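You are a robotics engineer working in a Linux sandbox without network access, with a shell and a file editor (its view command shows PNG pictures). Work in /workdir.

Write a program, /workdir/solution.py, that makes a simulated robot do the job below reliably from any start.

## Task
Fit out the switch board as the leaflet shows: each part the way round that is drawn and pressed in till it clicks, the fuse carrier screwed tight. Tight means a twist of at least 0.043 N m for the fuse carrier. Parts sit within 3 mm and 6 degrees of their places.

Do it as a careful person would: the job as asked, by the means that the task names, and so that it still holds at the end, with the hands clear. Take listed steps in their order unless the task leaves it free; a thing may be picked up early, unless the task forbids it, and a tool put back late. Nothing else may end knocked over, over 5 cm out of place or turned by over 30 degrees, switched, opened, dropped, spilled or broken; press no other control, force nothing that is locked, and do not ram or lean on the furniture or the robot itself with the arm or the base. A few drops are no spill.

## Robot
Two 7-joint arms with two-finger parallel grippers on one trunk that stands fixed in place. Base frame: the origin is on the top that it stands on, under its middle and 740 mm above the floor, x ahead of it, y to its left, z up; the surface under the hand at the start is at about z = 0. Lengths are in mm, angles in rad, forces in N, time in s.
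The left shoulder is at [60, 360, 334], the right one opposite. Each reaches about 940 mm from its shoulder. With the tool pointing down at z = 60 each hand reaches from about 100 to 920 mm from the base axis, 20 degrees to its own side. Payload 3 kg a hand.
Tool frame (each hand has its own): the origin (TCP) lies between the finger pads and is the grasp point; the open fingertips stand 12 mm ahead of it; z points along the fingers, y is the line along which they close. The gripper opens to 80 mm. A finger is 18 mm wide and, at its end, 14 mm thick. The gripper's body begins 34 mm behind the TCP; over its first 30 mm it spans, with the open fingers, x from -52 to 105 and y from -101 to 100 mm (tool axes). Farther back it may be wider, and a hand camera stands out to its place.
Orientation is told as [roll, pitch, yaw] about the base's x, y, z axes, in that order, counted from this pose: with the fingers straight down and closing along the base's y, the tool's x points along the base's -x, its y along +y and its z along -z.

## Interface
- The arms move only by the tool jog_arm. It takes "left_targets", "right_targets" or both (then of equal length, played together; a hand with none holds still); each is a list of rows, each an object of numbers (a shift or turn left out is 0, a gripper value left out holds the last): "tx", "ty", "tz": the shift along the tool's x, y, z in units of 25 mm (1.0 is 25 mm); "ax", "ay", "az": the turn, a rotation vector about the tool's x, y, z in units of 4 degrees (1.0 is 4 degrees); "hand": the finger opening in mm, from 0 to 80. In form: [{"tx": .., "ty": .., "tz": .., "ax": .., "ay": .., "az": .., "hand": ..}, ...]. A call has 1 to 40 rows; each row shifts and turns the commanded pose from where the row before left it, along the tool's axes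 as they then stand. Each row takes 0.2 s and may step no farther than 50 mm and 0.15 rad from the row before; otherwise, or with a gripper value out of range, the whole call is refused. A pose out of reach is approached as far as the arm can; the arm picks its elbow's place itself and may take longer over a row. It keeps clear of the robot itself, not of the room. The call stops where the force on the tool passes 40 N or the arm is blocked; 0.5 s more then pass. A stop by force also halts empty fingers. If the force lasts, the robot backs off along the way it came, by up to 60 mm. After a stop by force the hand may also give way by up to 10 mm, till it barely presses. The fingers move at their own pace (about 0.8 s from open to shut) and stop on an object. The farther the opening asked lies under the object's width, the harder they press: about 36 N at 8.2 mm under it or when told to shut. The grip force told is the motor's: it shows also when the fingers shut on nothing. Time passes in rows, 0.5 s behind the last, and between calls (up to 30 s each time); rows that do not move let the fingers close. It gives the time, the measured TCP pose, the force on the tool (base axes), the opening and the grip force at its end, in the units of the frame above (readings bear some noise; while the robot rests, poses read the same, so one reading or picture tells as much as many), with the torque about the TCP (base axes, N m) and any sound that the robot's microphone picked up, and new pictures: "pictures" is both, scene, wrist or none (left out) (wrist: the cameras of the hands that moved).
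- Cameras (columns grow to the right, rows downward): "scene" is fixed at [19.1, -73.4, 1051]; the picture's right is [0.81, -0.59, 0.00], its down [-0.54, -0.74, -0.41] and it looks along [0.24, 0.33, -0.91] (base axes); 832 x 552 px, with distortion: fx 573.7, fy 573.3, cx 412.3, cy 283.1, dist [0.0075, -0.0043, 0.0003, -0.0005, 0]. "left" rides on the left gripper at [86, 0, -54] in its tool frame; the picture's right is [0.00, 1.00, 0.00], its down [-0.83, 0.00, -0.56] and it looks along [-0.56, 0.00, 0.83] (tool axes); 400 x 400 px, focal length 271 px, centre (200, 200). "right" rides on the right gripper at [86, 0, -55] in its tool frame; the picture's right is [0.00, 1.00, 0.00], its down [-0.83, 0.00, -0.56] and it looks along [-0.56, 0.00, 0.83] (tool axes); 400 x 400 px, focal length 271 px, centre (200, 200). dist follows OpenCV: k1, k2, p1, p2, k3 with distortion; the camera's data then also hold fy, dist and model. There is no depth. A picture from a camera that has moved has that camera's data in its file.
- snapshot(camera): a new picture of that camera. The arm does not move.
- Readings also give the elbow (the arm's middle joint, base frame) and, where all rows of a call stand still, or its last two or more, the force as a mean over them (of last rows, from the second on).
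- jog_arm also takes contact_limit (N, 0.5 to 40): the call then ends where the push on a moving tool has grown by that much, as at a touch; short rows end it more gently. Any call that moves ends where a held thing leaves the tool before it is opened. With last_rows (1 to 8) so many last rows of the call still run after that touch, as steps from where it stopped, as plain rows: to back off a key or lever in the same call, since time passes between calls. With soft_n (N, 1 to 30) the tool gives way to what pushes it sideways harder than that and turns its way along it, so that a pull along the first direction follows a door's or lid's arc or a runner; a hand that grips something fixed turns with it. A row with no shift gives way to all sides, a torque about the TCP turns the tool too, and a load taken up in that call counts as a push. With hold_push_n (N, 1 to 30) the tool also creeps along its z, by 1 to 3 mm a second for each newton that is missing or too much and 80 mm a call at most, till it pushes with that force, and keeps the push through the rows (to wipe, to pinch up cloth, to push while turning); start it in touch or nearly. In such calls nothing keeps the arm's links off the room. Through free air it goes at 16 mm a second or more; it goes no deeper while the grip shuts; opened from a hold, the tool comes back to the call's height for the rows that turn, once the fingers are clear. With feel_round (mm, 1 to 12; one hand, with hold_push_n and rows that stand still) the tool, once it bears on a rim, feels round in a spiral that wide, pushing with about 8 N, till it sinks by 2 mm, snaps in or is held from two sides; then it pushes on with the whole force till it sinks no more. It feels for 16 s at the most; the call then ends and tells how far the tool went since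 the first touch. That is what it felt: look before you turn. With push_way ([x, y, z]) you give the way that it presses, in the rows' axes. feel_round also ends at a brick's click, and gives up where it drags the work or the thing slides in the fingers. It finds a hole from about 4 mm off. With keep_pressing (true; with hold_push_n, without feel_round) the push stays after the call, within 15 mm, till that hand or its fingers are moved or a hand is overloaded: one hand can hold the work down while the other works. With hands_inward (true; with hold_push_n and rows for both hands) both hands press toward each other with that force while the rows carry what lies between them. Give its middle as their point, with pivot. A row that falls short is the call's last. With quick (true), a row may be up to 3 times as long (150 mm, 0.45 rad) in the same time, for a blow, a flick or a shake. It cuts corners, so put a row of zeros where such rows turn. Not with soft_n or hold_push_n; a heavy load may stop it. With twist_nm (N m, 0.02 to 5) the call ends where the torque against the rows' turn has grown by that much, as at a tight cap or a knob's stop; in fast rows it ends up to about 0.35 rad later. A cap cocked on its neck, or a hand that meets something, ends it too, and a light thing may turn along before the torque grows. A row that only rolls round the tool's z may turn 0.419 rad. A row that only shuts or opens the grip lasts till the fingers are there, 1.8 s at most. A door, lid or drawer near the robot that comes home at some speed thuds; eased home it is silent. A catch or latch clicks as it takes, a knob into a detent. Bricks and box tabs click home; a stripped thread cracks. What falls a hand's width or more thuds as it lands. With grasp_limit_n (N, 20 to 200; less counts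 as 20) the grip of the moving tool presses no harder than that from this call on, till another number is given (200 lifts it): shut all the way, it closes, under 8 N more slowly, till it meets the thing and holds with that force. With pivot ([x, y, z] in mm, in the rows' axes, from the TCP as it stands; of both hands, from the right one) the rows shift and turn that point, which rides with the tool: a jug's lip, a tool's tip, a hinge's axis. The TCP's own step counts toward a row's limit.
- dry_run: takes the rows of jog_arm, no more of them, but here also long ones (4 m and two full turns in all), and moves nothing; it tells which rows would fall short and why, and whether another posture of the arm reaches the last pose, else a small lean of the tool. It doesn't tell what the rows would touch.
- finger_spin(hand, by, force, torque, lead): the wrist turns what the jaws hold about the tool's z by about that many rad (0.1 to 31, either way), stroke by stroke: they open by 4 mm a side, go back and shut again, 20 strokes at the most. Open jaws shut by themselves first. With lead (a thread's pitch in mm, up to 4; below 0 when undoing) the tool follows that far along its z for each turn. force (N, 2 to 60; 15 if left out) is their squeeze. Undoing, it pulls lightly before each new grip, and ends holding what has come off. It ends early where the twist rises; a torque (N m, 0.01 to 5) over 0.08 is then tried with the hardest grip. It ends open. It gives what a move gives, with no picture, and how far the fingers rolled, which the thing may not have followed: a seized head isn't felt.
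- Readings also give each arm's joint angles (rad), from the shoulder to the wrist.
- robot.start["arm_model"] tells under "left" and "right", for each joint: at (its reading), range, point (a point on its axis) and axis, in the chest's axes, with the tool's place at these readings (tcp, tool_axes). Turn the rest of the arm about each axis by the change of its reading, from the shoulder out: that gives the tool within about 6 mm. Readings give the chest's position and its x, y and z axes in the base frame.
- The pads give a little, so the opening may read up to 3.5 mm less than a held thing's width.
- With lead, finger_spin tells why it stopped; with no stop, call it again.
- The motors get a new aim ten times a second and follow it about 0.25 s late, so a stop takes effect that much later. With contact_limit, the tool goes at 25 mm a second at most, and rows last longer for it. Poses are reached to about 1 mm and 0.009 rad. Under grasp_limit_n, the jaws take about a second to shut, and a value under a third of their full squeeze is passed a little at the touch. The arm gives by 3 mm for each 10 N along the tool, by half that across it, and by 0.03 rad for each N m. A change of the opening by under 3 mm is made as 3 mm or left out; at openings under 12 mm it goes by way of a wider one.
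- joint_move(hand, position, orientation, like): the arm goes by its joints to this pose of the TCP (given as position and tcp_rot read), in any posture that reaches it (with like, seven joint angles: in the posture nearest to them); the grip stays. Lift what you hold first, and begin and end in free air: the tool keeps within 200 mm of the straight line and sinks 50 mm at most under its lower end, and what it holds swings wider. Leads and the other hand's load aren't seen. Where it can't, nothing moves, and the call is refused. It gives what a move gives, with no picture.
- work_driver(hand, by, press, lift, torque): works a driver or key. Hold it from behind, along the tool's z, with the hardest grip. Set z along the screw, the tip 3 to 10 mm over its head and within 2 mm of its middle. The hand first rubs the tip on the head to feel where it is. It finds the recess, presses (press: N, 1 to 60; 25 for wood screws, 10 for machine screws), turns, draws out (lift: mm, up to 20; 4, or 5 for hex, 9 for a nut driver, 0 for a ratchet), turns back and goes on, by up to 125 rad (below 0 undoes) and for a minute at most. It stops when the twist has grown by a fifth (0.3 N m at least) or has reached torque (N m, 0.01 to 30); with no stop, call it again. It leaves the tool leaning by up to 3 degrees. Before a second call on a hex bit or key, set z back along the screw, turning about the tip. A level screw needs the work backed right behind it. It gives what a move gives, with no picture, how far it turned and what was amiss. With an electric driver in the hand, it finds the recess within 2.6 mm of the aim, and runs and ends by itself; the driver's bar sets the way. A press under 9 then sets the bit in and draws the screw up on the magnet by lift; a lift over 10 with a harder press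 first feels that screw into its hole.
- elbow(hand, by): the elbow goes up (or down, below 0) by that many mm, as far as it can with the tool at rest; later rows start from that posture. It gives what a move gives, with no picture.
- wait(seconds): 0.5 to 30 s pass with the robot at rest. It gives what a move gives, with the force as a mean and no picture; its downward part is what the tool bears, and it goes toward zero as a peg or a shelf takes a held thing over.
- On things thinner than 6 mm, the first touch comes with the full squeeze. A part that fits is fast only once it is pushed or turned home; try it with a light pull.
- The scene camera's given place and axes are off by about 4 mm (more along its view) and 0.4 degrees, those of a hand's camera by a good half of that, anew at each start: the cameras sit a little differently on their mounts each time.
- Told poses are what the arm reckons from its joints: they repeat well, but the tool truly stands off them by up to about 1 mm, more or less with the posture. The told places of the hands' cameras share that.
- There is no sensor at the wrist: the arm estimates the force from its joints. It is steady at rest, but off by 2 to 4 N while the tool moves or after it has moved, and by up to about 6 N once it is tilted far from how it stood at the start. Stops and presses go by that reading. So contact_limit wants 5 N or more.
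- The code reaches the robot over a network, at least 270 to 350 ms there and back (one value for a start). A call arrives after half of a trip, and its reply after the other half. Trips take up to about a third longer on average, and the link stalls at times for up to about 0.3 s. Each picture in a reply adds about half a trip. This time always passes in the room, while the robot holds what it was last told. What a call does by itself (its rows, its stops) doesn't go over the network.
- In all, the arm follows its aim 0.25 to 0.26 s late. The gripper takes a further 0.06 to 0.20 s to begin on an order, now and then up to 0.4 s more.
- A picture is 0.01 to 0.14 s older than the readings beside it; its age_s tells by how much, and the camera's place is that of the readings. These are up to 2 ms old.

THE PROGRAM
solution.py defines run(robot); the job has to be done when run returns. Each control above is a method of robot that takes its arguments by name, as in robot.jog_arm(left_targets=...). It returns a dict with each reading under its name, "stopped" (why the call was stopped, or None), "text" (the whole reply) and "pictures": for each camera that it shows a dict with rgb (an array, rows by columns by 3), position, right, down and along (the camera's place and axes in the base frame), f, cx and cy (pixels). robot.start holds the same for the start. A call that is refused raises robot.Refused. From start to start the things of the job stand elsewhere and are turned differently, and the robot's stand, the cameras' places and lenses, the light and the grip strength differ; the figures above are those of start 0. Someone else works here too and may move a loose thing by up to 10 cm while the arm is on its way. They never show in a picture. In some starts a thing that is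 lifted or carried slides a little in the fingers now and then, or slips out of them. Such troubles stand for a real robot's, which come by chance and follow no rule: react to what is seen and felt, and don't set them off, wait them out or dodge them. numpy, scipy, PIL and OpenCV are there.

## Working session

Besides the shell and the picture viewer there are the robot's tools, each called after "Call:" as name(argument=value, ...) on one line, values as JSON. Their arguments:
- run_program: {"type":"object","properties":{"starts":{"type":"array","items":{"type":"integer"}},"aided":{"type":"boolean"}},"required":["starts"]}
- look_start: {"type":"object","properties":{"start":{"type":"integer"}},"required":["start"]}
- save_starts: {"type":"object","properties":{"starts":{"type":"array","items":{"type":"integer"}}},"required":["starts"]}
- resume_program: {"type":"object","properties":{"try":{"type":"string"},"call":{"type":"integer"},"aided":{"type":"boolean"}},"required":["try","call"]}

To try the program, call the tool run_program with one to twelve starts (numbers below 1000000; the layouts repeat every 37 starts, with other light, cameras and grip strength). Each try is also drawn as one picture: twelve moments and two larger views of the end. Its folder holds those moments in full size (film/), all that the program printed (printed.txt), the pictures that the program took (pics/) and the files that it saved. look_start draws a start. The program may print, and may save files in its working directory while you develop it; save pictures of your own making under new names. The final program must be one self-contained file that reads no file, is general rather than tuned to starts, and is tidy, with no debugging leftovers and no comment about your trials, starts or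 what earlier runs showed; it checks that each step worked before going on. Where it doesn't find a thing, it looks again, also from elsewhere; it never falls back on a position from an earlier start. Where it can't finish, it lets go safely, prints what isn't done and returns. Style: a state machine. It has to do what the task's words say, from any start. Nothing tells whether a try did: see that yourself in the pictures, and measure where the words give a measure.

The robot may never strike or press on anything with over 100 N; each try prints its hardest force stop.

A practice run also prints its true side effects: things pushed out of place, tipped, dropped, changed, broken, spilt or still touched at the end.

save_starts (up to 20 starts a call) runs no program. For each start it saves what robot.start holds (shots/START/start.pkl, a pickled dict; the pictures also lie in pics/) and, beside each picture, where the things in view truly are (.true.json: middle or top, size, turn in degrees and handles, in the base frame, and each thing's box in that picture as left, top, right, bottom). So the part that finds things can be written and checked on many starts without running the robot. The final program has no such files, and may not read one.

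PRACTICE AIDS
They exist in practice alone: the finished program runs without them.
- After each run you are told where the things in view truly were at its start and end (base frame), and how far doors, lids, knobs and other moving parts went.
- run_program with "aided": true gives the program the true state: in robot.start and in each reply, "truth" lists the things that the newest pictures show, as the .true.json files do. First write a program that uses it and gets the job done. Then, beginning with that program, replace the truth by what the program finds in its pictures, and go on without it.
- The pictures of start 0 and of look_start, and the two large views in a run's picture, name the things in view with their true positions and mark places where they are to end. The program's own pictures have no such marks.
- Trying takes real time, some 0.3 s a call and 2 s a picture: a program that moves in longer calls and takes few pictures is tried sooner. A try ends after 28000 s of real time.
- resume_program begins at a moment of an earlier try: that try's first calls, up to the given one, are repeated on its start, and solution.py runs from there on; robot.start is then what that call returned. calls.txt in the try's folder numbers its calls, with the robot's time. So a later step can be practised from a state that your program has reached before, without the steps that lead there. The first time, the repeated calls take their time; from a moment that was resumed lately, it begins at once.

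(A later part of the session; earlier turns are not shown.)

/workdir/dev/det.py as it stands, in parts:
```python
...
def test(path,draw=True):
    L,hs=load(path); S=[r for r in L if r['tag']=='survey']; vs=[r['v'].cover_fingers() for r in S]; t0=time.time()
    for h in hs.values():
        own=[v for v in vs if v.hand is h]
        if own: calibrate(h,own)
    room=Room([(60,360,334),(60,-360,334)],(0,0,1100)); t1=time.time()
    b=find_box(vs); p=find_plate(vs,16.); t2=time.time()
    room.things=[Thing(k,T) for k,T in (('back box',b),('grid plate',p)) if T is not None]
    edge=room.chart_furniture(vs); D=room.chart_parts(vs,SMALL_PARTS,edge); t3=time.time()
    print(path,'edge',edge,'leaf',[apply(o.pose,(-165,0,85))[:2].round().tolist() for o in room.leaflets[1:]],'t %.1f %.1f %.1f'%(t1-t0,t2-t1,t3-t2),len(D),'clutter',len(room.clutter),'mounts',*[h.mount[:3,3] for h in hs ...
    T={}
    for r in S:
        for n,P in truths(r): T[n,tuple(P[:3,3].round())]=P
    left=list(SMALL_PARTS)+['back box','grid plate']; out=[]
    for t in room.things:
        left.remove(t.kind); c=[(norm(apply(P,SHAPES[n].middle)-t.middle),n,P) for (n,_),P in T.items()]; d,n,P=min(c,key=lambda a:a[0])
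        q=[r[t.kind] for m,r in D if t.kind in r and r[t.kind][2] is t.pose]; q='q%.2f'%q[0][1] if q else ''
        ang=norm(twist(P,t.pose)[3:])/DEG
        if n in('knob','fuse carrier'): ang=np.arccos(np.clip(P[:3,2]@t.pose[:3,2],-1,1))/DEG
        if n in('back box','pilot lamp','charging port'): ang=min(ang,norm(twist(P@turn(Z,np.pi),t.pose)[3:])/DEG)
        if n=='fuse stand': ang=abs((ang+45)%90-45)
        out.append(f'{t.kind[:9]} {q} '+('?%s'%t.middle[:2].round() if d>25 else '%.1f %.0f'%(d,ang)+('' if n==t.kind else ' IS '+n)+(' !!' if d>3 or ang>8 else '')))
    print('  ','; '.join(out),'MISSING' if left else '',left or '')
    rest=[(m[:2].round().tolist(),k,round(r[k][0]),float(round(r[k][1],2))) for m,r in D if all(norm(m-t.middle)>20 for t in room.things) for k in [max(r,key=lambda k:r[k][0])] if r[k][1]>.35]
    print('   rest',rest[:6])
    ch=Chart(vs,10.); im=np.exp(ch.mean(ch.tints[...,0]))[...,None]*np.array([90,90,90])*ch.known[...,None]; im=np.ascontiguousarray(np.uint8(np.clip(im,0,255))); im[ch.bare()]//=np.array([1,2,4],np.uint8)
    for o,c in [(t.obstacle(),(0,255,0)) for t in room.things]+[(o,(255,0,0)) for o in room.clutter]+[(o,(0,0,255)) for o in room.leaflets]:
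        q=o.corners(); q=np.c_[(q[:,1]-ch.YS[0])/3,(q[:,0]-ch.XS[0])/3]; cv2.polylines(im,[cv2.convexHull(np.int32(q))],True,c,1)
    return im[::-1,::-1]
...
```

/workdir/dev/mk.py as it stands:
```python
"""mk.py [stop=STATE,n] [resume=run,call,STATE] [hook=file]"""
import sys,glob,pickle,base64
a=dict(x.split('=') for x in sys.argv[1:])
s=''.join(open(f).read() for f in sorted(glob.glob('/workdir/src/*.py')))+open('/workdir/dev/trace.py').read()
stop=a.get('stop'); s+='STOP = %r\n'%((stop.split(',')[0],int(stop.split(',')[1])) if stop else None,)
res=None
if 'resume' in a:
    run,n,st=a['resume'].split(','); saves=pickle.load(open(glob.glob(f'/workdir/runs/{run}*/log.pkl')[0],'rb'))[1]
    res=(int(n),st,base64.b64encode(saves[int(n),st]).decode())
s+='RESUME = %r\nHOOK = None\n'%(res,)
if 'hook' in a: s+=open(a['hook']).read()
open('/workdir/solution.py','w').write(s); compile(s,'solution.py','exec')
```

```bash
cd /workdir; sed -i 's/,(0,0,1100))/)/' dev/det.py dev/surv.py; for s in 166 194; do grep -B16 -A22 "fuse carrier did not enter" runs/060_start$s/trace.txt | cut -c1-200; echo ======; done; grep -B12 -A12 "something lies" runs/060_start191/trace.txt | cut -c1-200
```

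```text
#637 1324s FETCH fuse carrier
   #641 follow fuse carrier True [ 0.7  -0.59  0.7 ] [-1.05  1.18  0.1 ] 1.3 [('fuse carrier', [0.9, -0.2, 0.2], 38.0, 90)]
   #643 follow fuse carrier True [ 0.69 -0.47  0.69] [-0.04  0.22  0.02] 0.2 [('fuse carrier', [1.0, -0.4, 0.1], 38.0, 90)]
#646 1342s HAND_OVER fuse carrier
   #651 grip [0.83] [-0.44  0.17  0.58] [ 0.    0.33 -0.02]
   #661 grip [0.8] [-0.87  0.18  0.54] [-0.14  2.07  0.01]
   fits [0.83 0.63 0.74 0.8 ]
#661 1370s INSERT fuse carrier
   #665 grip [0.7  0.74 0.18] [-1.86  0.02  4.02] [-0.13 -8.32 -0.01]
   #665 follow board True [0.7] [-0.12  1.27 -0.85] 0.5 [('wooden back box', [-0.3, -0.7, -14.7], -90.0, 0), ('grid plate', [-0.3, -0.7, 10.3], 90.0, 0)]
   #667 grip [0.61] [ 0.89 -0.22 -0.56] [-0.06 -0.53 -0.01]
   #667 follow board True [0.7] [ 0.01  0.13 -0.11] 0.3 [('wooden back box', [-0.3, -0.6, -14.6], -90.0, 0), ('grid plate', [-0.3, -0.6, 10.4], 90.0, 0)]
   #669 jog_arm stopped in row 6 (right hand): the force on the tool changed by as much as was asked; the  {} F [0.0, 0.6, 2.2] w 14.7
   nudged [-2.19  0.99 15.28  0.    0.    0.  ] 
   #673 jog_arm None {'the right tool went since the first touch': [0.0, -0.2, -1.7]} F [-1.5, 1.9, 7.3] w 14.7
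   entered [-1.37 -0.71 65.62  0.   -0.    0.01]
INSERT: the fuse carrier did not enter its seat
#674 1410s RECOVER fuse carrier
#674 1410s LOOK_AROUND fuse carrier
   things fuse stand 262,684; knob 201,671; board 367,129 clutter 21
#680 1423s INSERT fuse carrier
   #682 grip [0.6  0.67 0.13] [-0.95  0.03 -0.3 ] [ 0.04  4.99 -0.  ]
   #682 follow board True [0.62 0.62 0.18 0.26 0.24 0.23] [-0.43  0.45  0.1 ] 0.1 [('wooden back box', [-0.1, -0.8, -14.4], -90.0, 0), ('grid plate', [-0.1, -0.8, 10.6], 90.0, 0)]
   #684 grip [0.76] [ 0.9   0.22 -0.86] [-0.07 -0.43 -0.  ]
   #684 follow board True [0.69] [ 0.37 -0.18  0.13] 0.2 [('wooden back box', [-0.4, -0.6, -14.5], -90.0, 0), ('grid plate', [-0.4, -0.6, 10.5], 90.0, 0)]
   #686 jog_arm stopped in row 6 (right hand): the force on the tool changed by as much as was asked; the  {} F [0.9, 1.1, 1.0] w 14.7
   nudged [ 0.46  0.49 -1.9   0.    0.   -0.  ] 
   entered [ 0.46  0.49 -1.9   0.    0.   -0.  ]
#694 1457s SCREW fuse carrier
   #697 finger_spin None {'fingers rolled': 6.999, 'strokes': 3} F [0.4, 1.3, 1.7] w 25.1
   #698 finger_spin the twist at the wrist rose to the torque asked for {'fingers rolled': 5.288, 'strokes': 4} F [0.6, 0.7, 0.8] w 24.9
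   #699 finger_spin the twist at the wrist rose to the torque asked for {'fingers rolled': 0.017, 'strokes': 2} F [-0.2, 0.5, 0.7] w 25.1
#701 1535s VERIFY fuse carrier
   #702 follow board True [0.72] [ 0.89 -0.52  0.65] 0.4 [('wooden back box', [-0.2, -0.2, -15.2], -90.0, 0), ('grid plate', [-0.2, -0.2, 9.8], 90.0, 0)]
   seen 0.69 [-0.12 -0.15 -1.49 -0.   -0.   -0.  ] True
   way 3.8 knob [201. 672.   7.] left SET_DOWN tilt 16 w 28.0 cpu 2.5
#702 1535s FETCH knob
   #707 follow knob True [ 0.79 -0.91  0.77] [-0.47  0.27  0.04] 3.3 [('regulator knob', [0.1, 1.1, 0.5], -145.0, 0)]
   #709 follow knob True [ 0.66 -0.64  0.68] [-0.36 -0.47 -0.05] 4.6 [('regulator knob', [0.5, 1.6, 0.5], -145.0, 0)]
======
#596 1202s FETCH fuse carrier
   #600 follow fuse carrier True [ 0.77 -0.55  0.72] [-0.91 -0.36 -0.08] 1.3 [('fuse carrier', [-0.2, -0.4, 0.1], 76.0, 90)]
   #602 follow fuse carrier True [ 0.62 -0.48  0.62] [0.13 0.05 0.04] 0.4 [('fuse carrier', [-0.3, -0.4, 0.1], 76.0, 90)]
#605 1223s HAND_OVER fuse carrier
   #608 grip [0.83] [-0.65 -0.19  0.65] [-0.    0.38 -0.2 ]
   #618 grip [0.84] [-1.33  0.15  1.07] [-0.04  2.43 -0.  ]
   fits [0.83 0.67 0.75 0.84]
#618 1245s INSERT fuse carrier
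   #622 grip [0.74] [-0.84  0.07  0.39] [-0.04  0.    0.  ]
   #622 follow board True [0.67 0.67 0.29 0.29 0.3  0.27] [ 0.24 -0.1   0.02] 0.2 [('wooden back box', [-0.2, 0.5, -14.9], -135.0, 0), ('grid plate', [-0.2, 0.5, 10.1], -135.0, 0)]
   #624 grip [0.77] [ 0.08 -0.09  0.43] [-0.06  1.55  0.  ]
   #624 follow board True [0.62 0.62 0.24 0.28 0.29 0.26] [-0.3   0.03 -0.18] 0.2 [('wooden back box', [0.1, 0.4, -14.7], -135.0, 0), ('grid plate', [0.1, 0.4, 10.3], -135.0, 0)]
   #626 jog_arm stopped in row 5 (right hand): the force on the tool changed by as much as was asked; the  {} F [0.5, 1.1, 1.0] w 14.8
   nudged [ 0.58  1.19 16.19 -0.    0.    0.  ] 
   #630 jog_arm None {'the right tool went since the first touch': [0.2, -1.5, -1.2]} F [-1.7, 2.7, 5.6] w 14.8
   entered [ 1.47 -2.15 65.28  0.    0.    0.  ]
INSERT: the fuse carrier did not enter its seat
#631 1289s RECOVER fuse carrier
#631 1289s INSERT fuse carrier
   #633 grip [0.7] [ 1.   -0.3  -0.93] [ 0.09  1.   -0.01]
   #633 follow board True [0.67 0.67 0.27 0.28 0.29 0.25] [0.25 0.16 0.11] 0.1 [('wooden back box', [-0.1, 0.2, -14.8], -135.0, 0), ('grid plate', [-0.1, 0.2, 10.2], -135.0, 0)]
   #635 grip [0.73] [0.65 0.15 0.19] [ 0.03  1.69 -0.  ]
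   #635 follow board True [0.6  0.6  0.24 0.25 0.26 0.23] [ 0.14 -0.31 -0.27] 0.1 [('wooden back box', [-0.3, 0.5, -14.6], -135.0, 0), ('grid plate', [-0.3, 0.5, 10.4], -135.0, 0)]
   #637 jog_arm stopped in row 5 (right hand): the force on the tool changed by as much as was asked; the  {} F [-2.0, 0.0, 1.4] w 14.8
   nudged [ 2.08 -0.29 15.57  0.    0.    0.  ] 
   #641 jog_arm stopped in row 3 (right hand): it sank and bears again, or is held from two sides; the com {'the right tool went since the first touch': [-2.1, -3.2, -0.6]} F [-2.8, -3.7, 2.1] w 14.8
   entered [ 4.52 -1.95 -2.59 -0.   -0.01  0.  ]
#642 1314s SCREW fuse carrier
   #645 finger_spin None {'fingers rolled': 6.999, 'strokes': 3} F [-0.9, -0.8, 2.2] w 25.1
   #646 finger_spin the twist at the wrist rose to the torque asked for {'fingers rolled': 5.271, 'strokes': 4} F [0.1, 1.4, -0.8] w 24.9
   #647 finger_spin the twist at the wrist rose to the torque asked for {'fingers rolled': 0.035, 'strokes': 2} F [-0.6, 0.1, -0.4] w 24.9
#649 1392s VERIFY fuse carrier
   #650 follow board True [0.7] [-2.41 -1.36  0.11] 0.6 [('wooden back box', [0.1, 0.8, -14.7], -134.0, 0), ('grid plate', [0.1, 0.8, 10.3], -134.0, 0)]
   seen 0.70 [ 0.17  0.12 -1.72 -0.    0.    0.  ] True
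   way 0.1 knob [292. 213.   8.] right INSERT tilt 0 w 27.0 cpu 1.1
#650 1392s FETCH knob
   #654 follow knob True [ 0.88 -0.92  0.87] [-0.81 -0.52 -0.02] 2.2 [('regulator knob', [0.4, 0.4, 0.5], 117.0, 0)]
   #656 follow knob True [ 0.77 -0.93  0.78] [ 0.4   0.19 -0.  ] 6.4 [('regulator knob', [-0.0, 0.2, 0.5], 117.0, 0)]
#659 1408s INSERT knob
======
#35 106s SET_DOWN grid plate
   #39 jog_arm stopped in row 4 (left hand): the force on the tool changed by as much as was asked; the c {} F [0.2, 0.9, -3.7] w 12.0
#41 128s LOOK_AROUND grid plate
   things grid plate 448,772; fan regulator 201,271; socket 360,258; pilot lamp 245,196; fuse holder 166,566; white switch 348,361; white switch 498,402; fuse stand 262,784; red switch 261,419; white 
   way 2.0 white switch [498. 403.  11.] left SET_DOWN tilt 0 w 48.0 cpu 8.8
#50 146s FETCH grid plate
   #54 follow white switch True [ 0.57 -0.78  0.38  0.57] [ 0.53 -0.8  -0.01] 0.3 [('white switch', [0.4, 0.1, 0.0], -8.0, 86)]
   #56 follow white switch True [ 0.5  -0.69  0.38  0.5 ] [-0.24  0.02 -0.11] 0.4 [('white switch', [0.6, 0.1, 0.1], -8.0, 86)]
#59 176s SET_DOWN grid plate
   #62 grip [0.58] [-0.34  0.09  0.35] [ 0.43  0.68 -0.1 ]
   #63 jog_arm stopped in row 17 (left hand): the force on the tool changed by as much as was asked; the  {} F [-0.4, -0.1, -0.3] w 45.1
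   #64 jog_arm stopped in row 3 (left hand): the force on the tool changed by as much as was asked; the c {} F [-0.5, -0.4, 1.1] w 45.1
SET_DOWN: something lies where the white switch was to go
#64 190s RECOVER grid plate
#65 191s LOOK_AROUND grid plate
   things grid plate 448,772; fan regulator 201,271; socket 360,258; pilot lamp 245,196; fuse holder 166,566; white switch 348,361; fuse stand 262,784; red switch 261,419; white switch 274,678; chargi
#71 201s SET_DOWN grid plate
   #74 grip [0.59 0.65 0.33] [-0.29  0.12 -1.04] [ -0.09 -10.48   0.08]
   #76 jog_arm stopped in row 4 (left hand): the force on the tool changed by as much as was asked; the c {} F [-0.4, 1.3, 0.5] w 45.1
   way 0.2 grid plate [449. 772.   7.] left INSERT tilt 0 w 33.6 cpu 6.9
#78 220s FETCH grid plate
   #83 follow grid plate True [0.81] [ 0.64 -0.2  -0.05] 0.1 [('grid plate', [0.8, -0.0, 0.6], -89.0, 0)]
   #85 follow grid plate True [0.78] [ 0.14  0.11 -0.14] 0.1 [('grid plate', [0.6, -0.1, 0.8], -89.0, 0)]
#88 247s INSERT grid plate
   #91 grip [0.84] [-0.07 -0.13 -0.59] [-0.05 -0.2  -0.11]
```

```bash
cd /workdir; python3 dev/mk.py; python3 -c "import ast;ast.parse(open('solution.py').read())"
```

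```text
(no output)
```

Call:
run_program(starts=[191,236,237,238,239,240,241,242,243,244,245,246])

```text
start 191: the program ran to its end; ended at 1812 s after 866 calls; force stops 0; side effects: none; picture: runs/061_start191/film.png
truly, at the start (base frame, mm): wooden back box middle [413.0, 530.0, 25.0], turned 178.0 degrees; grid plate middle [450.0, 772.0, 8.0], turned -89.0 degrees; white switch middle [349.0, 361.0, 11.0], turned 41.0 degrees; white switch middle [276.0, 679.0, 11.0], turned 164.0 degrees; white switch middle [499.0, 402.0, 11.0], turned -8.0 degrees; white switch middle [184.0, 425.0, 11.0], turned -167.0 degrees; fan regulator middle [202.0, 272.0, 22.0], turned -97.0 degrees; socket module middle [360.0, 258.0, 16.0], turned 51.0 degrees; red switch middle [261.0, 420.0, 11.0], turned 64.0 degrees; pilot lamp middle [246.0, 197.0, 11.0], turned 11.0 degrees; fuse holder middle [166.0, 567.0, 11.0], turned -42.0 degrees; charging port middle [199.0, 496.0, 11.0], turned -73.0 degrees; fuse carrier middle [155.0, 692.0, 8.0], turned -36.0 degrees; regulator knob middle [274.0, 555.0, 8.0], turned 19.0 degrees; key chart middle [587.0, -110.0, 133.0], turned -90.0 degrees; fuse stand middle [263.0, 785.0, 12.0], turned -90.0 degrees
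truly, at the end (base frame, mm): wooden back box middle [491.0, 208.0, 25.0], turned 90.0 degrees; grid plate middle [491.0, 208.0, 50.0], turned 90.0 degrees; white switch middle [454.0, 173.0, 54.0], turned 89.0 degrees; white switch middle [454.0, 150.0, 54.0], turned 91.0 degrees; white switch middle [454.0, 197.0, 54.0], turned 90.0 degrees; white switch middle [454.0, 220.0, 55.0], turned 89.0 degrees; fan regulator middle [454.0, 256.0, 58.0], turned 90.0 degrees; socket module middle [527.0, 161.0, 52.0], turned 90.0 degrees; red switch middle [528.0, 197.0, 55.0], turned 90.0 degrees; pilot lamp middle [528.0, 220.0, 53.0], turned 90.0 degrees; fuse holder middle [528.0, 244.0, 53.0], turned 90.0 degrees; charging port middle [528.0, 267.0, 52.0], turned -90.0 degrees; fuse carrier middle [528.0, 244.0, 66.0], turned -118.0 degrees; regulator knob middle [454.0, 256.0, 77.0], turned -42.0 degrees
END #859 1812s fitted 13 cpu 210

start 236: the program ran to its end; ended at 1219 s after 607 calls; force stops 0; side effects: none; picture: runs/061_start236/film.png
truly, at the start (base frame, mm): wooden back box middle [287.0, 70.0, 25.0], turned -180.0 degrees; grid plate middle [348.0, 280.0, 8.0], turned -97.0 degrees; white switch middle [439.0, 78.0, 11.0], turned 15.0 degrees; white switch middle [448.0, -217.0, 11.0], turned -39.0 degrees; white switch middle [221.0, -76.0, 11.0], turned 14.0 degrees; white switch middle [305.0, -64.0, 11.0], turned -25.0 degrees; fan regulator middle [448.0, -84.0, 22.0], turned 107.0 degrees; socket module middle [379.0, -97.0, 16.0], turned -84.0 degrees; red switch middle [234.0, -247.0, 11.0], turned -53.0 degrees; pilot lamp middle [94.0, -169.0, 11.0], turned 43.0 degrees; fuse holder middle [446.0, -281.0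, 11.0], turned 77.0 degrees; charging port middle [295.0, -132.0, 11.0], turned 78.0 degrees; fuse carrier middle [224.0, 193.0, 8.0], turned 174.0 degrees; regulator knob middle [137.0, 145.0, 8.0], turned 11.0 degrees; leaflet middle [593.0, 101.0, 133.0], turned -89.0 degrees; key chart middle [537.0, -560.0, 133.0], turned -90.0 degrees
truly, at the end (base frame, mm): wooden back box middle [288.0, 70.0, 25.0], turned -179.0 degrees; grid plate middle [288.0, 70.0, 50.0], turned -179.0 degrees; white switch middle [301.0, 33.0, 55.0], turned -179.0 degrees; white switch middle [348.0, 34.0, 55.0], turned -179.0 degrees; white switch middle [324.0, 34.0, 55.0], turned -178.0 degrees; white switch middle [277.0, 33.0, 55.0], turned -178.0 degrees; fan regulator middle [242.0, 32.0, 58.0], turned -179.0 degrees; socket module middle [335.0, 108.0, 52.0], turned -179.0 degrees; red switch middle [299.0, 107.0, 55.0], turned -179.0 degrees; pilot lamp middle [276.0, 106.0, 54.0], turned -179.0 degrees; fuse holder middle [252.0, 106.0, 53.0], turned -179.0 degrees; charging port middle [229.0, 106.0, 53.0], turned -179.0 degrees; fuse carrier middle [252.0, 106.0, 67.0], turned -128.0 degrees; regulator knob middle [242.0, 32.0, 77.0], turned -58.0 degrees; drive middle [332.0, 645.0, 58.0], turned -180.0 degrees; network card middle [278.0, 644.0, 36.0], turned -180.0 degrees
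END #606 1219s fitted 13 cpu 128

start 237: the program ran to its end; ended at 1261 s after 580 calls; force stops 0; side effects: none; picture: runs/061_start237/film.png
truly, at the start (base frame, mm): wooden back box middle [240.0, 342.0, 25.0], turned -92.0 degrees; grid plate middle [392.0, 567.0, 8.0], turned -83.0 degrees; white switch middle [412.0, 400.0, 11.0], turned 51.0 degrees; white switch middle [137.0, 80.0, 11.0], turned -58.0 degrees; white switch middle [517.0, 52.0, 11.0], turned -177.0 degrees; white switch middle [285.0, 97.0, 11.0], turned 152.0 degrees; fan regulator middle [487.0, 187.0, 22.0], turned 33.0 degrees; socket module middle [484.0, 287.0, 16.0], turned 162.0 degrees; red switch middle [415.0, 84.0, 11.0], turned -18.0 degrees; pilot lamp middle [253.0, 196.0, 11.0], turned 33.0 degrees; fuse holder middle [414.0, 216.0, 16.0], turned -128.0 degrees; charging port middle [182.0, 201.0, 11.0], turned 13.0 degrees; regulator knob middle [513.0, 418.0, 8.0], turned -122.0 degrees; key chart middle [587.0, -310.0, 133.0], turned -90.0 degrees; leaflet middle [642.0, 330.0, 133.0], turned -90.0 degrees; fuse stand middle [263.0, 585.0, 12.0], turned -90.0 degrees
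truly, at the end (base frame, mm): wooden back box middle [420.0, 41.0, 25.0], turned -90.0 degrees; grid plate middle [420.0, 41.0, 50.0], turned 90.0 degrees; white switch middle [384.0, 30.0, 55.0], turned 90.0 degrees; white switch middle [383.0, 53.0, 55.0], turned 90.0 degrees; white switch middle [383.0, -17.0, 55.0], turned 91.0 degrees; white switch middle [383.0, 6.0, 55.0], turned 91.0 degrees; fan regulator middle [384.0, 89.0, 58.0], turned 90.0 degrees; socket module middle [457.0, -6.0, 52.0], turned 90.0 degrees; red switch middle [458.0, 30.0, 55.0], turned 90.0 degrees; pilot lamp middle [458.0, 53.0, 54.0], turned -90.0 degrees; fuse holder middle [458.0, 77.0, 53.0], turned 90.0 degrees; charging port middle [458.0, 100.0, 53.0], turned -90.0 degrees; fuse carrier middle [458.0, 77.0, 67.0], turned 167.0 degrees; regulator knob middle [384.0, 89.0, 77.0], turned 174.0 degrees; fuse stand middle [263.0, 585.0, 12.0], turned -90.0 degrees; key chart middle [587.0, -310.0, 133.0], turned -90.0 degrees
END #580 1261s fitted 13 cpu 197

start 238: the program ran to its end; ended at 1392 s after 647 calls; force stops 0; side effects: none; picture: runs/061_start238/film.png
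truly, at the start (base frame, mm): wooden back box middle [378.0, 323.0, 25.0], turned -92.0 degrees; grid plate middle [450.0, 547.0, 8.0], turned -88.0 degrees; white switch middle [201.0, 235.0, 11.0], turned -111.0 degrees; white switch middle [345.0, 24.0, 11.0], turned 6.0 degrees; white switch middle [229.0, 317.0, 11.0], turned 7.0 degrees; white switch middle [61.0, 100.0, 11.0], turned -84.0 degrees; fan regulator middle [434.0, 143.0, 22.0], turned -93.0 degrees; socket module middle [333.0, 109.0, 16.0], turned -140.0 degrees; red switch middle [260.0, 74.0, 11.0], turned 21.0 degrees; pilot lamp middle [149.0, 87.0, 11.0], turned -85.0 degrees; fuse holder middle [505.0, 256.0, 11.0], turned 101.0 degrees; charging port middle [166.0, 155.0, 11.0], turned -26.0 degrees; fuse carrier middle [230.0, 646.0, 8.0], turned -8.0 degrees; regulator knob middle [234.0, 470.0, 8.0], turned -168.0 degrees; fuse stand middle [263.0, 585.0, 12.0], turned -90.0 degrees; key cap middle [356.0, -95.0, 7.0], turned -113.0 degrees
truly, at the end (base frame, mm): wooden back box middle [450.0, 270.0, 25.0], turned 180.0 degrees; grid plate middle [450.0, 270.0, 50.0], turned 180.0 degrees; white switch middle [461.0, 233.0, 55.0], turned -180.0 degrees; white switch middle [485.0, 233.0, 54.0], turned -180.0 degrees; white switch middle [508.0, 233.0, 55.0], turned -180.0 degrees; white switch middle [438.0, 233.0, 55.0], turned 180.0 degrees; fan regulator middle [402.0, 233.0, 58.0], turned 179.0 degrees; socket module middle [497.0, 306.0, 52.0], turned 180.0 degrees; red switch middle [462.0, 306.0, 55.0], turned 180.0 degrees; pilot lamp middle [438.0, 307.0, 54.0], turned 180.0 degrees; fuse holder middle [415.0, 307.0, 53.0], turned 180.0 degrees; charging port middle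 [391.0, 307.0, 53.0], turned 179.0 degrees; fuse carrier middle [415.0, 307.0, 67.0], turned -116.0 degrees; regulator knob middle [402.0, 233.0, 77.0], turned 111.0 degrees; fuse stand middle [263.0, 585.0, 12.0], turned -90.0 degrees; key chart middle [587.0, -310.0, 133.0], turned -90.0 degrees
END #641 1391s fitted 13 cpu 206

start 239: the program ran to its end; ended at 1774 s after 807 calls; force stops 0; side effects: none; picture: runs/061_start239/film.png
truly, at the start (base frame, mm): wooden back box middle [358.0, 230.0, 25.0], turned -90.0 degrees; grid plate middle [422.0, 544.0, 8.0], turned 178.0 degrees; white switch middle [423.0, 17.0, 11.0], turned 87.0 degrees; white switch middle [115.0, 50.0, 11.0], turned -46.0 degrees; white switch middle [203.0, 110.0, 11.0], turned -167.0 degrees; white switch middle [170.0, -47.0, 11.0], turned -89.0 degrees; fan regulator middle [425.0, -162.0, 22.0], turned -20.0 degrees; socket module middle [493.0, 303.0, 16.0], turned -50.0 degrees; red switch middle [483.0, 130.0, 11.0], turned 81.0 degrees; pilot lamp middle [282.0, -150.0, 11.0], turned -90.0 degrees; fuse holder middle [313.0, -27.0, 11.0], turned 40.0 degrees; charging port middle [195.0, 189.0, 11.0], turned 115.0 degrees; fuse carrier middle [210.0, 288.0, 8.0], turned -66.0 degrees; regulator knob middle [231.0, 362.0, 8.0], turned -144.0 degrees; leaflet middle [648.0, 232.0, 133.0], turned -91.0 degrees; key chart middle [587.0, -410.0, 133.0], turned -90.0 degrees
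truly, at the end (base frame, mm): wooden back box middle [359.0, 224.0, 25.0], turned -90.0 degrees; grid plate middle [359.0, 224.0, 50.0], turned 90.0 degrees; white switch middle [321.0, 166.0, 55.0], turned 90.0 degrees; white switch middle [322.0, 236.0, 55.0], turned 90.0 degrees; white switch middle [322.0, 213.0, 54.0], turned 90.0 degrees; white switch middle [322.0, 189.0, 55.0], turned 90.0 degrees; fan regulator middle [322.0, 271.0, 58.0], turned 90.0 degrees; socket module middle [395.0, 177.0, 52.0], turned 90.0 degrees; red switch middle [396.0, 212.0, 54.0], turned 90.0 degrees; pilot lamp middle [396.0, 236.0, 53.0], turned 89.0 degrees; fuse holder middle [396.0, 259.0, 53.0], turned 90.0 degrees; charging port middle [396.0, 283.0, 53.0], turned 89.0 degrees; fuse carrier middle [396.0, 259.0, 67.0], turned -121.0 degrees; regulator knob middle [322.0, 271.0, 77.0], turned 138.0 degrees; drive middle [382.0, 695.0, 58.0], turned -180.0 degrees; wireless adaptor middle [276.0, 695.0, 28.0], turned -90.0 degrees
END #802 1774s fitted 13 cpu 262

start 240: the program ran to its end; ended at 1676 s after 729 calls; force stops 0; side effects: none; picture: runs/061_start240/film.png
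truly, at the start (base frame, mm): wooden back box middle [354.0, 451.0, 25.0], turned -90.0 degrees; grid plate middle [391.0, 677.0, 8.0], turned -85.0 degrees; white switch middle [480.0, 383.0, 11.0], turned -179.0 degrees; white switch middle [310.0, 213.0, 11.0], turned 54.0 degrees; white switch middle [396.0, 177.0, 11.0], turned -19.0 degrees; white switch middle [466.0, 309.0, 11.0], turned 104.0 degrees; fan regulator middle [515.0, 79.0, 22.0], turned 158.0 degrees; socket module middle [487.0, 178.0, 16.0], turned 96.0 degrees; red switch middle [219.0, 246.0, 11.0], turned 52.0 degrees; pilot lamp middle [250.0, 82.0, 11.0], turned -164.0 degrees; fuse holder middle [315.0, 299.0, 11.0], turned -107.0 degrees; charging port middle [317.0, 130.0, 11.0], turned 136.0 degrees; fuse carrier middle [187.0, 611.0, 8.0], turned -176.0 degrees; regulator knob middle [202.0, 672.0, 8.0], turned -145.0 degrees; leaflet middle [637.0, 437.0, 133.0], turned -93.0 degrees; key cap middle [356.0, 5.0, 7.0], turned -113.0 degrees
truly, at the end (base frame, mm): wooden back box middle [438.0, 130.0, 25.0], turned 134.0 degrees; grid plate middle [438.0, 130.0, 50.0], turned 134.0 degrees; white switch middle [453.0, 62.0, 54.0], turned 135.0 degrees; white switch middle [420.0, 96.0, 55.0], turned 134.0 degrees; white switch middle [404.0, 113.0, 54.0], turned 135.0 degrees; white switch middle [436.0, 79.0, 55.0], turned 135.0 degrees; fan regulator middle [379.0, 138.0, 58.0], turned 134.0 degrees; socket module middle [498.0, 122.0, 52.0], turned 134.0 degrees; red switch middle [473.0, 147.0, 55.0], turned 135.0 degrees; pilot lamp middle [457.0, 164.0, 55.0], turned 134.0 degrees; fuse holder middle [440.0, 181.0, 53.0], turned 134.0 degrees; charging port middle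 [424.0, 198.0, 52.0], turned 134.0 degrees; fuse carrier middle [440.0, 181.0, 67.0], turned -133.0 degrees; regulator knob middle [379.0, 138.0, 77.0], turned -12.0 degrees; fuse stand middle [263.0, 685.0, 12.0], turned -90.0 degrees
END #726 1676s fitted 13 cpu 333

start 241: the program ran to its end; ended at 1613 s after 735 calls; force stops 0; side effects: none; picture: runs/061_start241/film.png
truly, at the start (base frame, mm): wooden back box middle [358.0, 430.0, 25.0], turned -90.0 degrees; grid plate middle [423.0, 646.0, 8.0], turned -87.0 degrees; white switch middle [487.0, 482.0, 11.0], turned 30.0 degrees; white switch middle [213.0, 530.0, 11.0], turned 91.0 degrees; white switch middle [433.0, 141.0, 11.0], turned 162.0 degrees; white switch middle [529.0, 105.0, 11.0], turned 167.0 degrees; fan regulator middle [360.0, 254.0, 22.0], turned 97.0 degrees; socket module middle [288.0, 265.0, 16.0], turned -166.0 degrees; pilot lamp middle [368.0, 113.0, 11.0], turned 158.0 degrees; fuse holder middle [179.0, 417.0, 11.0], turned -161.0 degrees; fuse carrier middle [99.0, 690.0, 8.0], turned -20.0 degrees; regulator knob middle [306.0, 754.0, 8.0], turned -1.0 degrees; key cap middle [356.0, 5.0, 7.0], turned -113.0 degrees; thumb nut middle [123.0, 891.0, 9.0], turned 90.0 degrees; key cap middle [360.0, -50.0, 7.0], turned 166.0 degrees; key chart middle [587.0, -210.0, 133.0], turned -90.0 degrees
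truly, at the end (base frame, mm): grid plate middle [418.0, 687.0, 50.0], turned 134.0 degrees; white switch middle [400.0, 653.0, 55.0], turned 135.0 degrees; white switch middle [383.0, 670.0, 55.0], turned 135.0 degrees; white switch middle [416.0, 636.0, 55.0], turned 135.0 degrees; white switch middle [433.0, 619.0, 55.0], turned 135.0 degrees; fan regulator middle [359.0, 695.0, 58.0], turned 134.0 degrees; socket module middle [477.0, 679.0, 52.0], turned 134.0 degrees; red switch middle [453.0, 705.0, 55.0], turned 135.0 degrees; pilot lamp middle [436.0, 721.0, 54.0], turned 134.0 degrees; fuse holder middle [420.0, 738.0, 53.0], turned 134.0 degrees; charging port middle [404.0, 755.0, 53.0], turned 134.0 degrees; fuse carrier middle [420.0, 738.0, 67.0], turned -140.0 degrees; regulator knob middle [359.0, 695.0, 77.0], turned -5.0 degrees; fuse stand middle [263.0, 685.0, 12.0], turned -90.0 degrees
END #729 1613s fitted 13 cpu 245

start 242: the program ran to its end; ended at 1393 s after 659 calls; force stops 0; side effects: none; picture: runs/061_start242/film.png
truly, at the start (base frame, mm): wooden back box middle [358.0, 130.0, 25.0], turned -90.0 degrees; grid plate middle [421.0, 353.0, 8.0], turned -96.0 degrees; white switch middle [230.0, 291.0, 11.0], turned 32.0 degrees; white switch middle [190.0, -18.0, 11.0], turned -12.0 degrees; white switch middle [484.0, 120.0, 11.0], turned -55.0 degrees; white switch middle [371.0, -222.0, 11.0], turned 95.0 degrees; fan regulator middle [603.0, -175.0, 22.0], turned -49.0 degrees; socket module middle [370.0, -68.0, 16.0], turned -141.0 degrees; red switch middle [218.0, 67.0, 11.0], turned 133.0 degrees; pilot lamp middle [269.0, -62.0, 11.0], turned -128.0 degrees; fuse holder middle [70.0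, 64.0, 11.0], turned 82.0 degrees; charging port middle [268.0, -198.0, 11.0], turned -116.0 degrees; fuse carrier middle [493.0, 191.0, 8.0], turned -176.0 degrees; regulator knob middle [184.0, 388.0, 8.0], turned 130.0 degrees; leaflet middle [633.0, 100.0, 133.0], turned -90.0 degrees; key cap middle [356.0, -295.0, 7.0], turned -113.0 degrees
truly, at the end (base frame, mm): wooden back box middle [358.0, 134.0, 25.0], turned -90.0 degrees; grid plate middle [358.0, 134.0, 50.0], turned -90.0 degrees; white switch middle [395.0, 122.0, 54.0], turned -90.0 degrees; white switch middle [395.0, 145.0, 55.0], turned -90.0 degrees; white switch middle [395.0, 192.0, 55.0], turned -90.0 degrees; white switch middle [395.0, 169.0, 55.0], turned -90.0 degrees; fan regulator middle [395.0, 87.0, 58.0], turned -90.0 degrees; socket module middle [321.0, 181.0, 52.0], turned -90.0 degrees; red switch middle [321.0, 146.0, 55.0], turned -90.0 degrees; pilot lamp middle [321.0, 122.0, 54.0], turned -90.0 degrees; fuse holder middle [321.0, 99.0, 53.0], turned -90.0 degrees; charging port middle [321.0, 75.0, 53.0], turned -90.0 degrees; fuse carrier middle [322.0, 99.0, 67.0], turned -162.0 degrees; regulator knob middle [395.0, 87.0, 77.0], turned 45.0 degrees; network card middle [328.0, 694.0, 36.0], turned -180.0 degrees; drive middle [382.0, 595.0, 58.0], turned -180.0 degrees
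END #656 1393s fitted 13 cpu 158

start 243: the program ran to its end; ended at 1281 s after 656 calls; force stops 0; side effects: none; picture: runs/061_start243/film.png
truly, at the start (base frame, mm): wooden back box middle [382.0, 201.0, 25.0], turned 84.0 degrees; grid plate middle [402.0, 427.0, 8.0], turned 9.0 degrees; white switch middle [263.0, -20.0, 11.0], turned -88.0 degrees; white switch middle [365.0, 12.0, 11.0], turned 0.0 degrees; white switch middle [458.0, -17.0, 11.0], turned 28.0 degrees; white switch middle [477.0, -254.0, 11.0], turned 48.0 degrees; fan regulator middle [244.0, 61.0, 22.0], turned 40.0 degrees; socket module middle [277.0, -127.0, 16.0], turned -74.0 degrees; red switch middle [196.0, -45.0, 11.0], turned -43.0 degrees; pilot lamp middle [205.0, -121.0, 11.0], turned 44.0 degrees; fuse holder middle [110.0, -130.0, 11.0], turned 75.0 degrees; charging port middle [245.0, 255.0, 11.0], turned -17.0 degrees; fuse carrier middle [106.0, 179.0, 8.0], turned -47.0 degrees; regulator knob middle [159.0, 152.0, 8.0], turned 68.0 degrees; drive middle [382.0, 595.0, 58.0], turned -180.0 degrees; leaflet middle [646.0, 129.0, 133.0], turned -92.0 degrees
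truly, at the end (base frame, mm): wooden back box middle [381.0, 203.0, 25.0], turned 85.0 degrees; grid plate middle [381.0, 203.0, 50.0], turned -96.0 degrees; white switch middle [417.0, 187.0, 54.0], turned -95.0 degrees; white switch middle [422.0, 234.0, 55.0], turned -95.0 degrees; white switch middle [424.0, 257.0, 55.0], turned -96.0 degrees; white switch middle [419.0, 211.0, 55.0], turned -95.0 degrees; fan regulator middle [413.0, 152.0, 58.0], turned -96.0 degrees; socket module middle [349.0, 253.0, 52.0], turned -96.0 degrees; red switch middle [346.0, 218.0, 55.0], turned -96.0 degrees; pilot lamp middle [343.0, 195.0, 54.0], turned -96.0 degrees; fuse holder middle [341.0, 171.0, 53.0], turned -96.0 degrees; charging port middle [339.0, 148.0, 52.0], turned -96.0 degrees; fuse carrier middle [341.0, 171.0, 67.0], turned 133.0 degrees; regulator knob middle [413.0, 152.0, 77.0], turned 40.0 degrees; network card middle [329.0, 694.0, 36.0], turned 180.0 degrees; drive middle [382.0, 595.0, 58.0], turned -180.0 degrees
END #651 1281s fitted 13 cpu 112

start 244: the program ran to its end; ended at 1232 s after 594 calls; force stops 1, the hardest at 40 N; side effects: none; picture: runs/061_start244/film.png
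truly, at the start (base frame, mm): wooden back box middle [278.0, 101.0, 25.0], turned -87.0 degrees; grid plate middle [366.0, 428.0, 8.0], turned -91.0 degrees; white switch middle [410.0, -234.0, 11.0], turned 144.0 degrees; white switch middle [199.0, -218.0, 11.0], turned 85.0 degrees; white switch middle [110.0, 215.0, 11.0], turned 157.0 degrees; white switch middle [519.0, -104.0, 11.0], turned 5.0 degrees; fan regulator middle [183.0, -135.0, 22.0], turned 170.0 degrees; socket module middle [432.0, 22.0, 16.0], turned 9.0 degrees; red switch middle [269.0, -203.0, 11.0], turned -126.0 degrees; pilot lamp middle [127.0, 61.0, 11.0], turned -1.0 degrees; fuse holder middle [438.0, -49.0, 11.0], turned -179.0 degrees; charging port middle [290.0, -95.0, 11.0], turned -147.0 degrees; fuse carrier middle [222.0, 308.0, 8.0], turned -47.0 degrees; regulator knob middle [431.0, 211.0, 8.0], turned 46.0 degrees; leaflet middle [595.0, 157.0, 133.0], turned -89.0 degrees; fuse stand middle [213.0, 385.0, 12.0], turned -90.0 degrees
truly, at the end (base frame, mm): wooden back box middle [279.0, 102.0, 25.0], turned -87.0 degrees; grid plate middle [279.0, 102.0, 50.0], turned -87.0 degrees; white switch middle [313.0, 163.0, 55.0], turned -87.0 degrees; white switch middle [315.0, 116.0, 55.0], turned -87.0 degrees; white switch middle [317.0, 93.0, 55.0], turned -87.0 degrees; white switch middle [314.0, 139.0, 55.0], turned -87.0 degrees; fan regulator middle [318.0, 57.0, 58.0], turned -87.0 degrees; socket module middle [240.0, 147.0, 52.0], turned -87.0 degrees; red switch middle [241.0, 112.0, 55.0], turned -86.0 degrees; pilot lamp middle [243.0, 89.0, 54.0], turned -87.0 degrees; fuse holder middle [244.0, 65.0, 53.0], turned -87.0 degrees; charging port middle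 [245.0, 42.0, 52.0], turned -87.0 degrees; fuse carrier middle [244.0, 65.0, 67.0], turned 163.0 degrees; regulator knob middle [318.0, 57.0, 77.0], turned 37.0 degrees; drive middle [332.0, 595.0, 58.0], turned -180.0 degrees; drive middle [332.0, 695.0, 58.0], turned -180.0 degrees
END #592 1232s fitted 13 cpu 102

start 245: the program ran to its end; ended at 1212 s after 624 calls; force stops 0; side effects: none; picture: runs/061_start245/film.png
truly, at the start (base frame, mm): wooden back box middle [366.0, 88.0, 25.0], turned -95.0 degrees; grid plate middle [405.0, 312.0, 8.0], turned -81.0 degrees; white switch middle [331.0, -51.0, 11.0], turned 30.0 degrees; white switch middle [463.0, -169.0, 11.0], turned 87.0 degrees; white switch middle [372.0, -169.0, 11.0], turned -135.0 degrees; white switch middle [356.0, -259.0, 11.0], turned 24.0 degrees; fan regulator middle [498.0, 37.0, 22.0], turned -170.0 degrees; socket module middle [423.0, -72.0, 16.0], turned 106.0 degrees; red switch middle [110.0, 32.0, 11.0], turned 180.0 degrees; pilot lamp middle [182.0, -200.0, 11.0], turned 61.0 degrees; fuse holder middle [226.0, 132.0, 11.0], turned 67.0 degrees; charging port middle [107.0, -119.0, 11.0], turned 139.0 degrees; fuse carrier middle [174.0, 199.0, 8.0], turned 71.0 degrees; regulator knob middle [250.0, -122.0, 8.0], turned -137.0 degrees; leaflet middle [644.0, 63.0, 133.0], turned -92.0 degrees; key cap middle [356.0, -345.0, 7.0], turned -113.0 degrees
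truly, at the end (base frame, mm): wooden back box middle [365.0, 89.0, 25.0], turned -95.0 degrees; grid plate middle [365.0, 89.0, 50.0], turned -95.0 degrees; white switch middle [401.0, 74.0, 54.0], turned -95.0 degrees; white switch middle [405.0, 121.0, 55.0], turned -94.0 degrees; white switch middle [407.0, 144.0, 55.0], turned -95.0 degrees; white switch middle [403.0, 97.0, 55.0], turned -95.0 degrees; fan regulator middle [398.0, 39.0, 58.0], turned -95.0 degrees; socket module middle [332.0, 139.0, 52.0], turned -95.0 degrees; red switch middle [330.0, 103.0, 55.0], turned -94.0 degrees; pilot lamp middle [328.0, 80.0, 54.0], turned -95.0 degrees; fuse holder middle [326.0, 57.0, 53.0], turned -95.0 degrees; charging port middle [324.0, 33.0, 52.0], turned 85.0 degrees; fuse carrier middle [326.0, 56.0, 67.0], turned -147.0 degrees; regulator knob middle [398.0, 39.0, 77.0], turned -112.0 degrees; network card middle [329.0, 644.0, 36.0], turned 180.0 degrees; drive middle [382.0, 645.0, 58.0], turned -180.0 degrees
END #623 1212s fitted 13 cpu 102

start 246: the program ran to its end; ended at 1199 s after 608 calls; force stops 0; side effects: none; picture: runs/061_start246/film.png
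truly, at the start (base frame, mm): wooden back box middle [358.0, 124.0, 25.0], turned -90.0 degrees; grid plate middle [416.0, 361.0, 8.0], turned -83.0 degrees; white switch middle [210.0, 209.0, 11.0], turned 88.0 degrees; white switch middle [373.0, -90.0, 11.0], turned -142.0 degrees; white switch middle [266.0, -214.0, 11.0], turned 78.0 degrees; white switch middle [482.0, -58.0, 11.0], turned 163.0 degrees; fan regulator middle [287.0, -34.0, 22.0], turned -101.0 degrees; socket module middle [505.0, -140.0, 16.0], turned -13.0 degrees; red switch middle [392.0, -229.0, 11.0], turned 107.0 degrees; pilot lamp middle [154.0, 32.0, 11.0], turned -36.0 degrees; fuse holder middle [199.0, -127.0, 11.0], turned -146.0 degrees; charging port middle [176.0, 112.0, 11.0], turned -150.0 degrees; fuse carrier middle [492.0, 160.0, 8.0], turned 178.0 degrees; regulator knob middle [281.0, 320.0, 8.0], turned 132.0 degrees; leaflet middle [642.0, 130.0, 133.0], turned -90.0 degrees; key cap middle [356.0, -295.0, 7.0], turned -113.0 degrees
truly, at the end (base frame, mm): wooden back box middle [360.0, 125.0, 25.0], turned -89.0 degrees; grid plate middle [360.0, 125.0, 50.0], turned -89.0 degrees; white switch middle [398.0, 114.0, 55.0], turned -89.0 degrees; white switch middle [397.0, 184.0, 55.0], turned -89.0 degrees; white switch middle [397.0, 137.0, 55.0], turned -89.0 degrees; white switch middle [397.0, 161.0, 54.0], turned -89.0 degrees; fan regulator middle [398.0, 79.0, 58.0], turned -89.0 degrees; socket module middle [323.0, 172.0, 52.0], turned -89.0 degrees; red switch middle [323.0, 137.0, 55.0], turned -90.0 degrees; pilot lamp middle [324.0, 113.0, 53.0], turned -89.0 degrees; fuse holder middle [324.0, 90.0, 53.0], turned -89.0 degrees; charging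 port middle [324.0, 66.0, 53.0], turned -90.0 degrees; fuse carrier middle [324.0, 90.0, 66.0], turned -133.0 degrees; regulator knob middle [398.0, 79.0, 77.0], turned 137.0 degrees; network card middle [328.0, 694.0, 36.0], turned -180.0 degrees; drive middle [382.0, 595.0, 58.0], turned -180.0 degrees
END #607 1199s fitted 13 cpu 112
```

```bash
cd /workdir; cp -r src dev/src_061; for d in runs/061_*; do echo "$d: $(grep -E '^[A-Z_]+: ' $d/trace.txt | sort | uniq -c | tr -s ' ' | tr '\n' ';' | cut -c1-520) $(tail -1 $d/trace.txt)"; done; grep -n -i -B8 -A14 "passed\|40 N\|force on the tool p" runs/061_start244/trace.txt | cut -c1-220 | head -60
```

```text
runs/061_start191:  1 FETCH: the socket slipped out of the fingers; 2 FETCH: the white switch slipped out of the fingers; 2 HAND_OVER: the charging port slipped out of the fingers; 1 SET_DOWN: the white switch slipped out of the fingers; END #859 1812s fitted 13 cpu 210
runs/061_start236:  1 FETCH: the grid plate is not where it was; END #606 1219s fitted 13 cpu 128
runs/061_start237:  END #580 1261s fitted 13 cpu 197
runs/061_start238:  END #641 1391s fitted 13 cpu 206
runs/061_start239:  1 FETCH: the grid plate is not where it was; 1 FETCH: the red switch is not where it was; 1 FETCH: the right hand touched something on its way to the fuse carrier; 2 FETCH: the socket slipped out of the fingers; 1 FETCH: the white switch slipped out of the fingers; 1 HAND_OVER: the fuse carrier slipped out of the fingers; 1 SET_DOWN: the socket slipped out of the fingers; END #802 1774s fitted 13 cpu 262
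runs/061_start240:  1 FETCH: the white switch is not where it was; END #726 1676s fitted 13 cpu 333
runs/061_start241:  END #729 1613s fitted 13 cpu 245
runs/061_start242:  3 FETCH: the right arm has no free way; 1 FETCH: the right hand touched something on its way to the knob; 1 FETCH: the white switch is not where it was; END #656 1393s fitted 13 cpu 158
runs/061_start243:  END #651 1281s fitted 13 cpu 112
runs/061_start244:  1 FETCH: the red switch is not where it was; END #592 1232s fitted 13 cpu 102
runs/061_start245:  1 SET_DOWN: the red switch slipped out of the fingers; END #623 1212s fitted 13 cpu 102
runs/061_start246:  1 FETCH: the grid plate slipped out of the fingers; 1 FETCH: the red switch slipped out of the fingers; END #607 1199s fitted 13 cpu 112
242-   #507 jog_arm stopped in row 8 (right hand): the force on the tool changed by as much as was asked; the  {} F [0.7, 1.0, 1.3] w 45.1
243-   entered [ 0.51  0.06  7.25  0.    0.   -0.  ]
244-   pressed [ 0.94 -0.09  0.76  0.01  0.    0.  ] 
245-#517 1019s VERIFY charging port
246-   #518 follow board True [0.69] [-0.42 -0.27 -0.14] 0.1 []
247-   seen 0.67 [-0.58  0.06  1.96 -0.    0.   -0.  ] False
248-#518 1019s PRESS charging port
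249-   #521 jog_arm stopped in row 10 (right hand): the force on the tool changed by as much as was asked; the {} F [0.4, -0.2, 2.5] w 0.0
250:   #523 jog_arm stopped in row 1 (right hand): the force on the tool passed its limit at 40 N (the reading {'heard': 'snap'} F [2.7, 1.0, 1.3] w 0.0
251-   pressed again 80.4 snap
252-#525 1032s VERIFY charging port
253-   #526 follow board True [0.69] [0.22 0.14 0.29] 0.0 []
254-   seen 0.66 [-0.11  0.16  0.03  0.    0.01 -0.  ] True
255-   way 2.8 fuse carrier [221. 305.   8.] right HAND_OVER tilt 0 w 16.0 cpu 0.5
256-#526 1032s FETCH fuse carrier
257-   #529 follow fuse carrier True [ 0.6  -0.53  0.63] [1.49 2.03 0.02] 1.4 []
258-   #531 follow fuse carrier True [ 0.58 -0.49  0.56] [-0.15  0.05  0.02] 0.3 []
259-#534 1049s HAND_OVER fuse carrier
260-   #536 grip [0.73] [-0.42  0.02  0.72] [-0.    0.56 -0.06]
261-   #546 grip [0.78] [-1.38 -0.31  0.9 ] [ 0.06  0.66 -0.01]
262-   fits [0.73 0.78 0.71 0.78]
263-#546 1070s INSERT fuse carrier
264-   #551 grip [0.73] [-0.17 -0.23  0.59] [ 0.04 -0.02 -0.  ]
```

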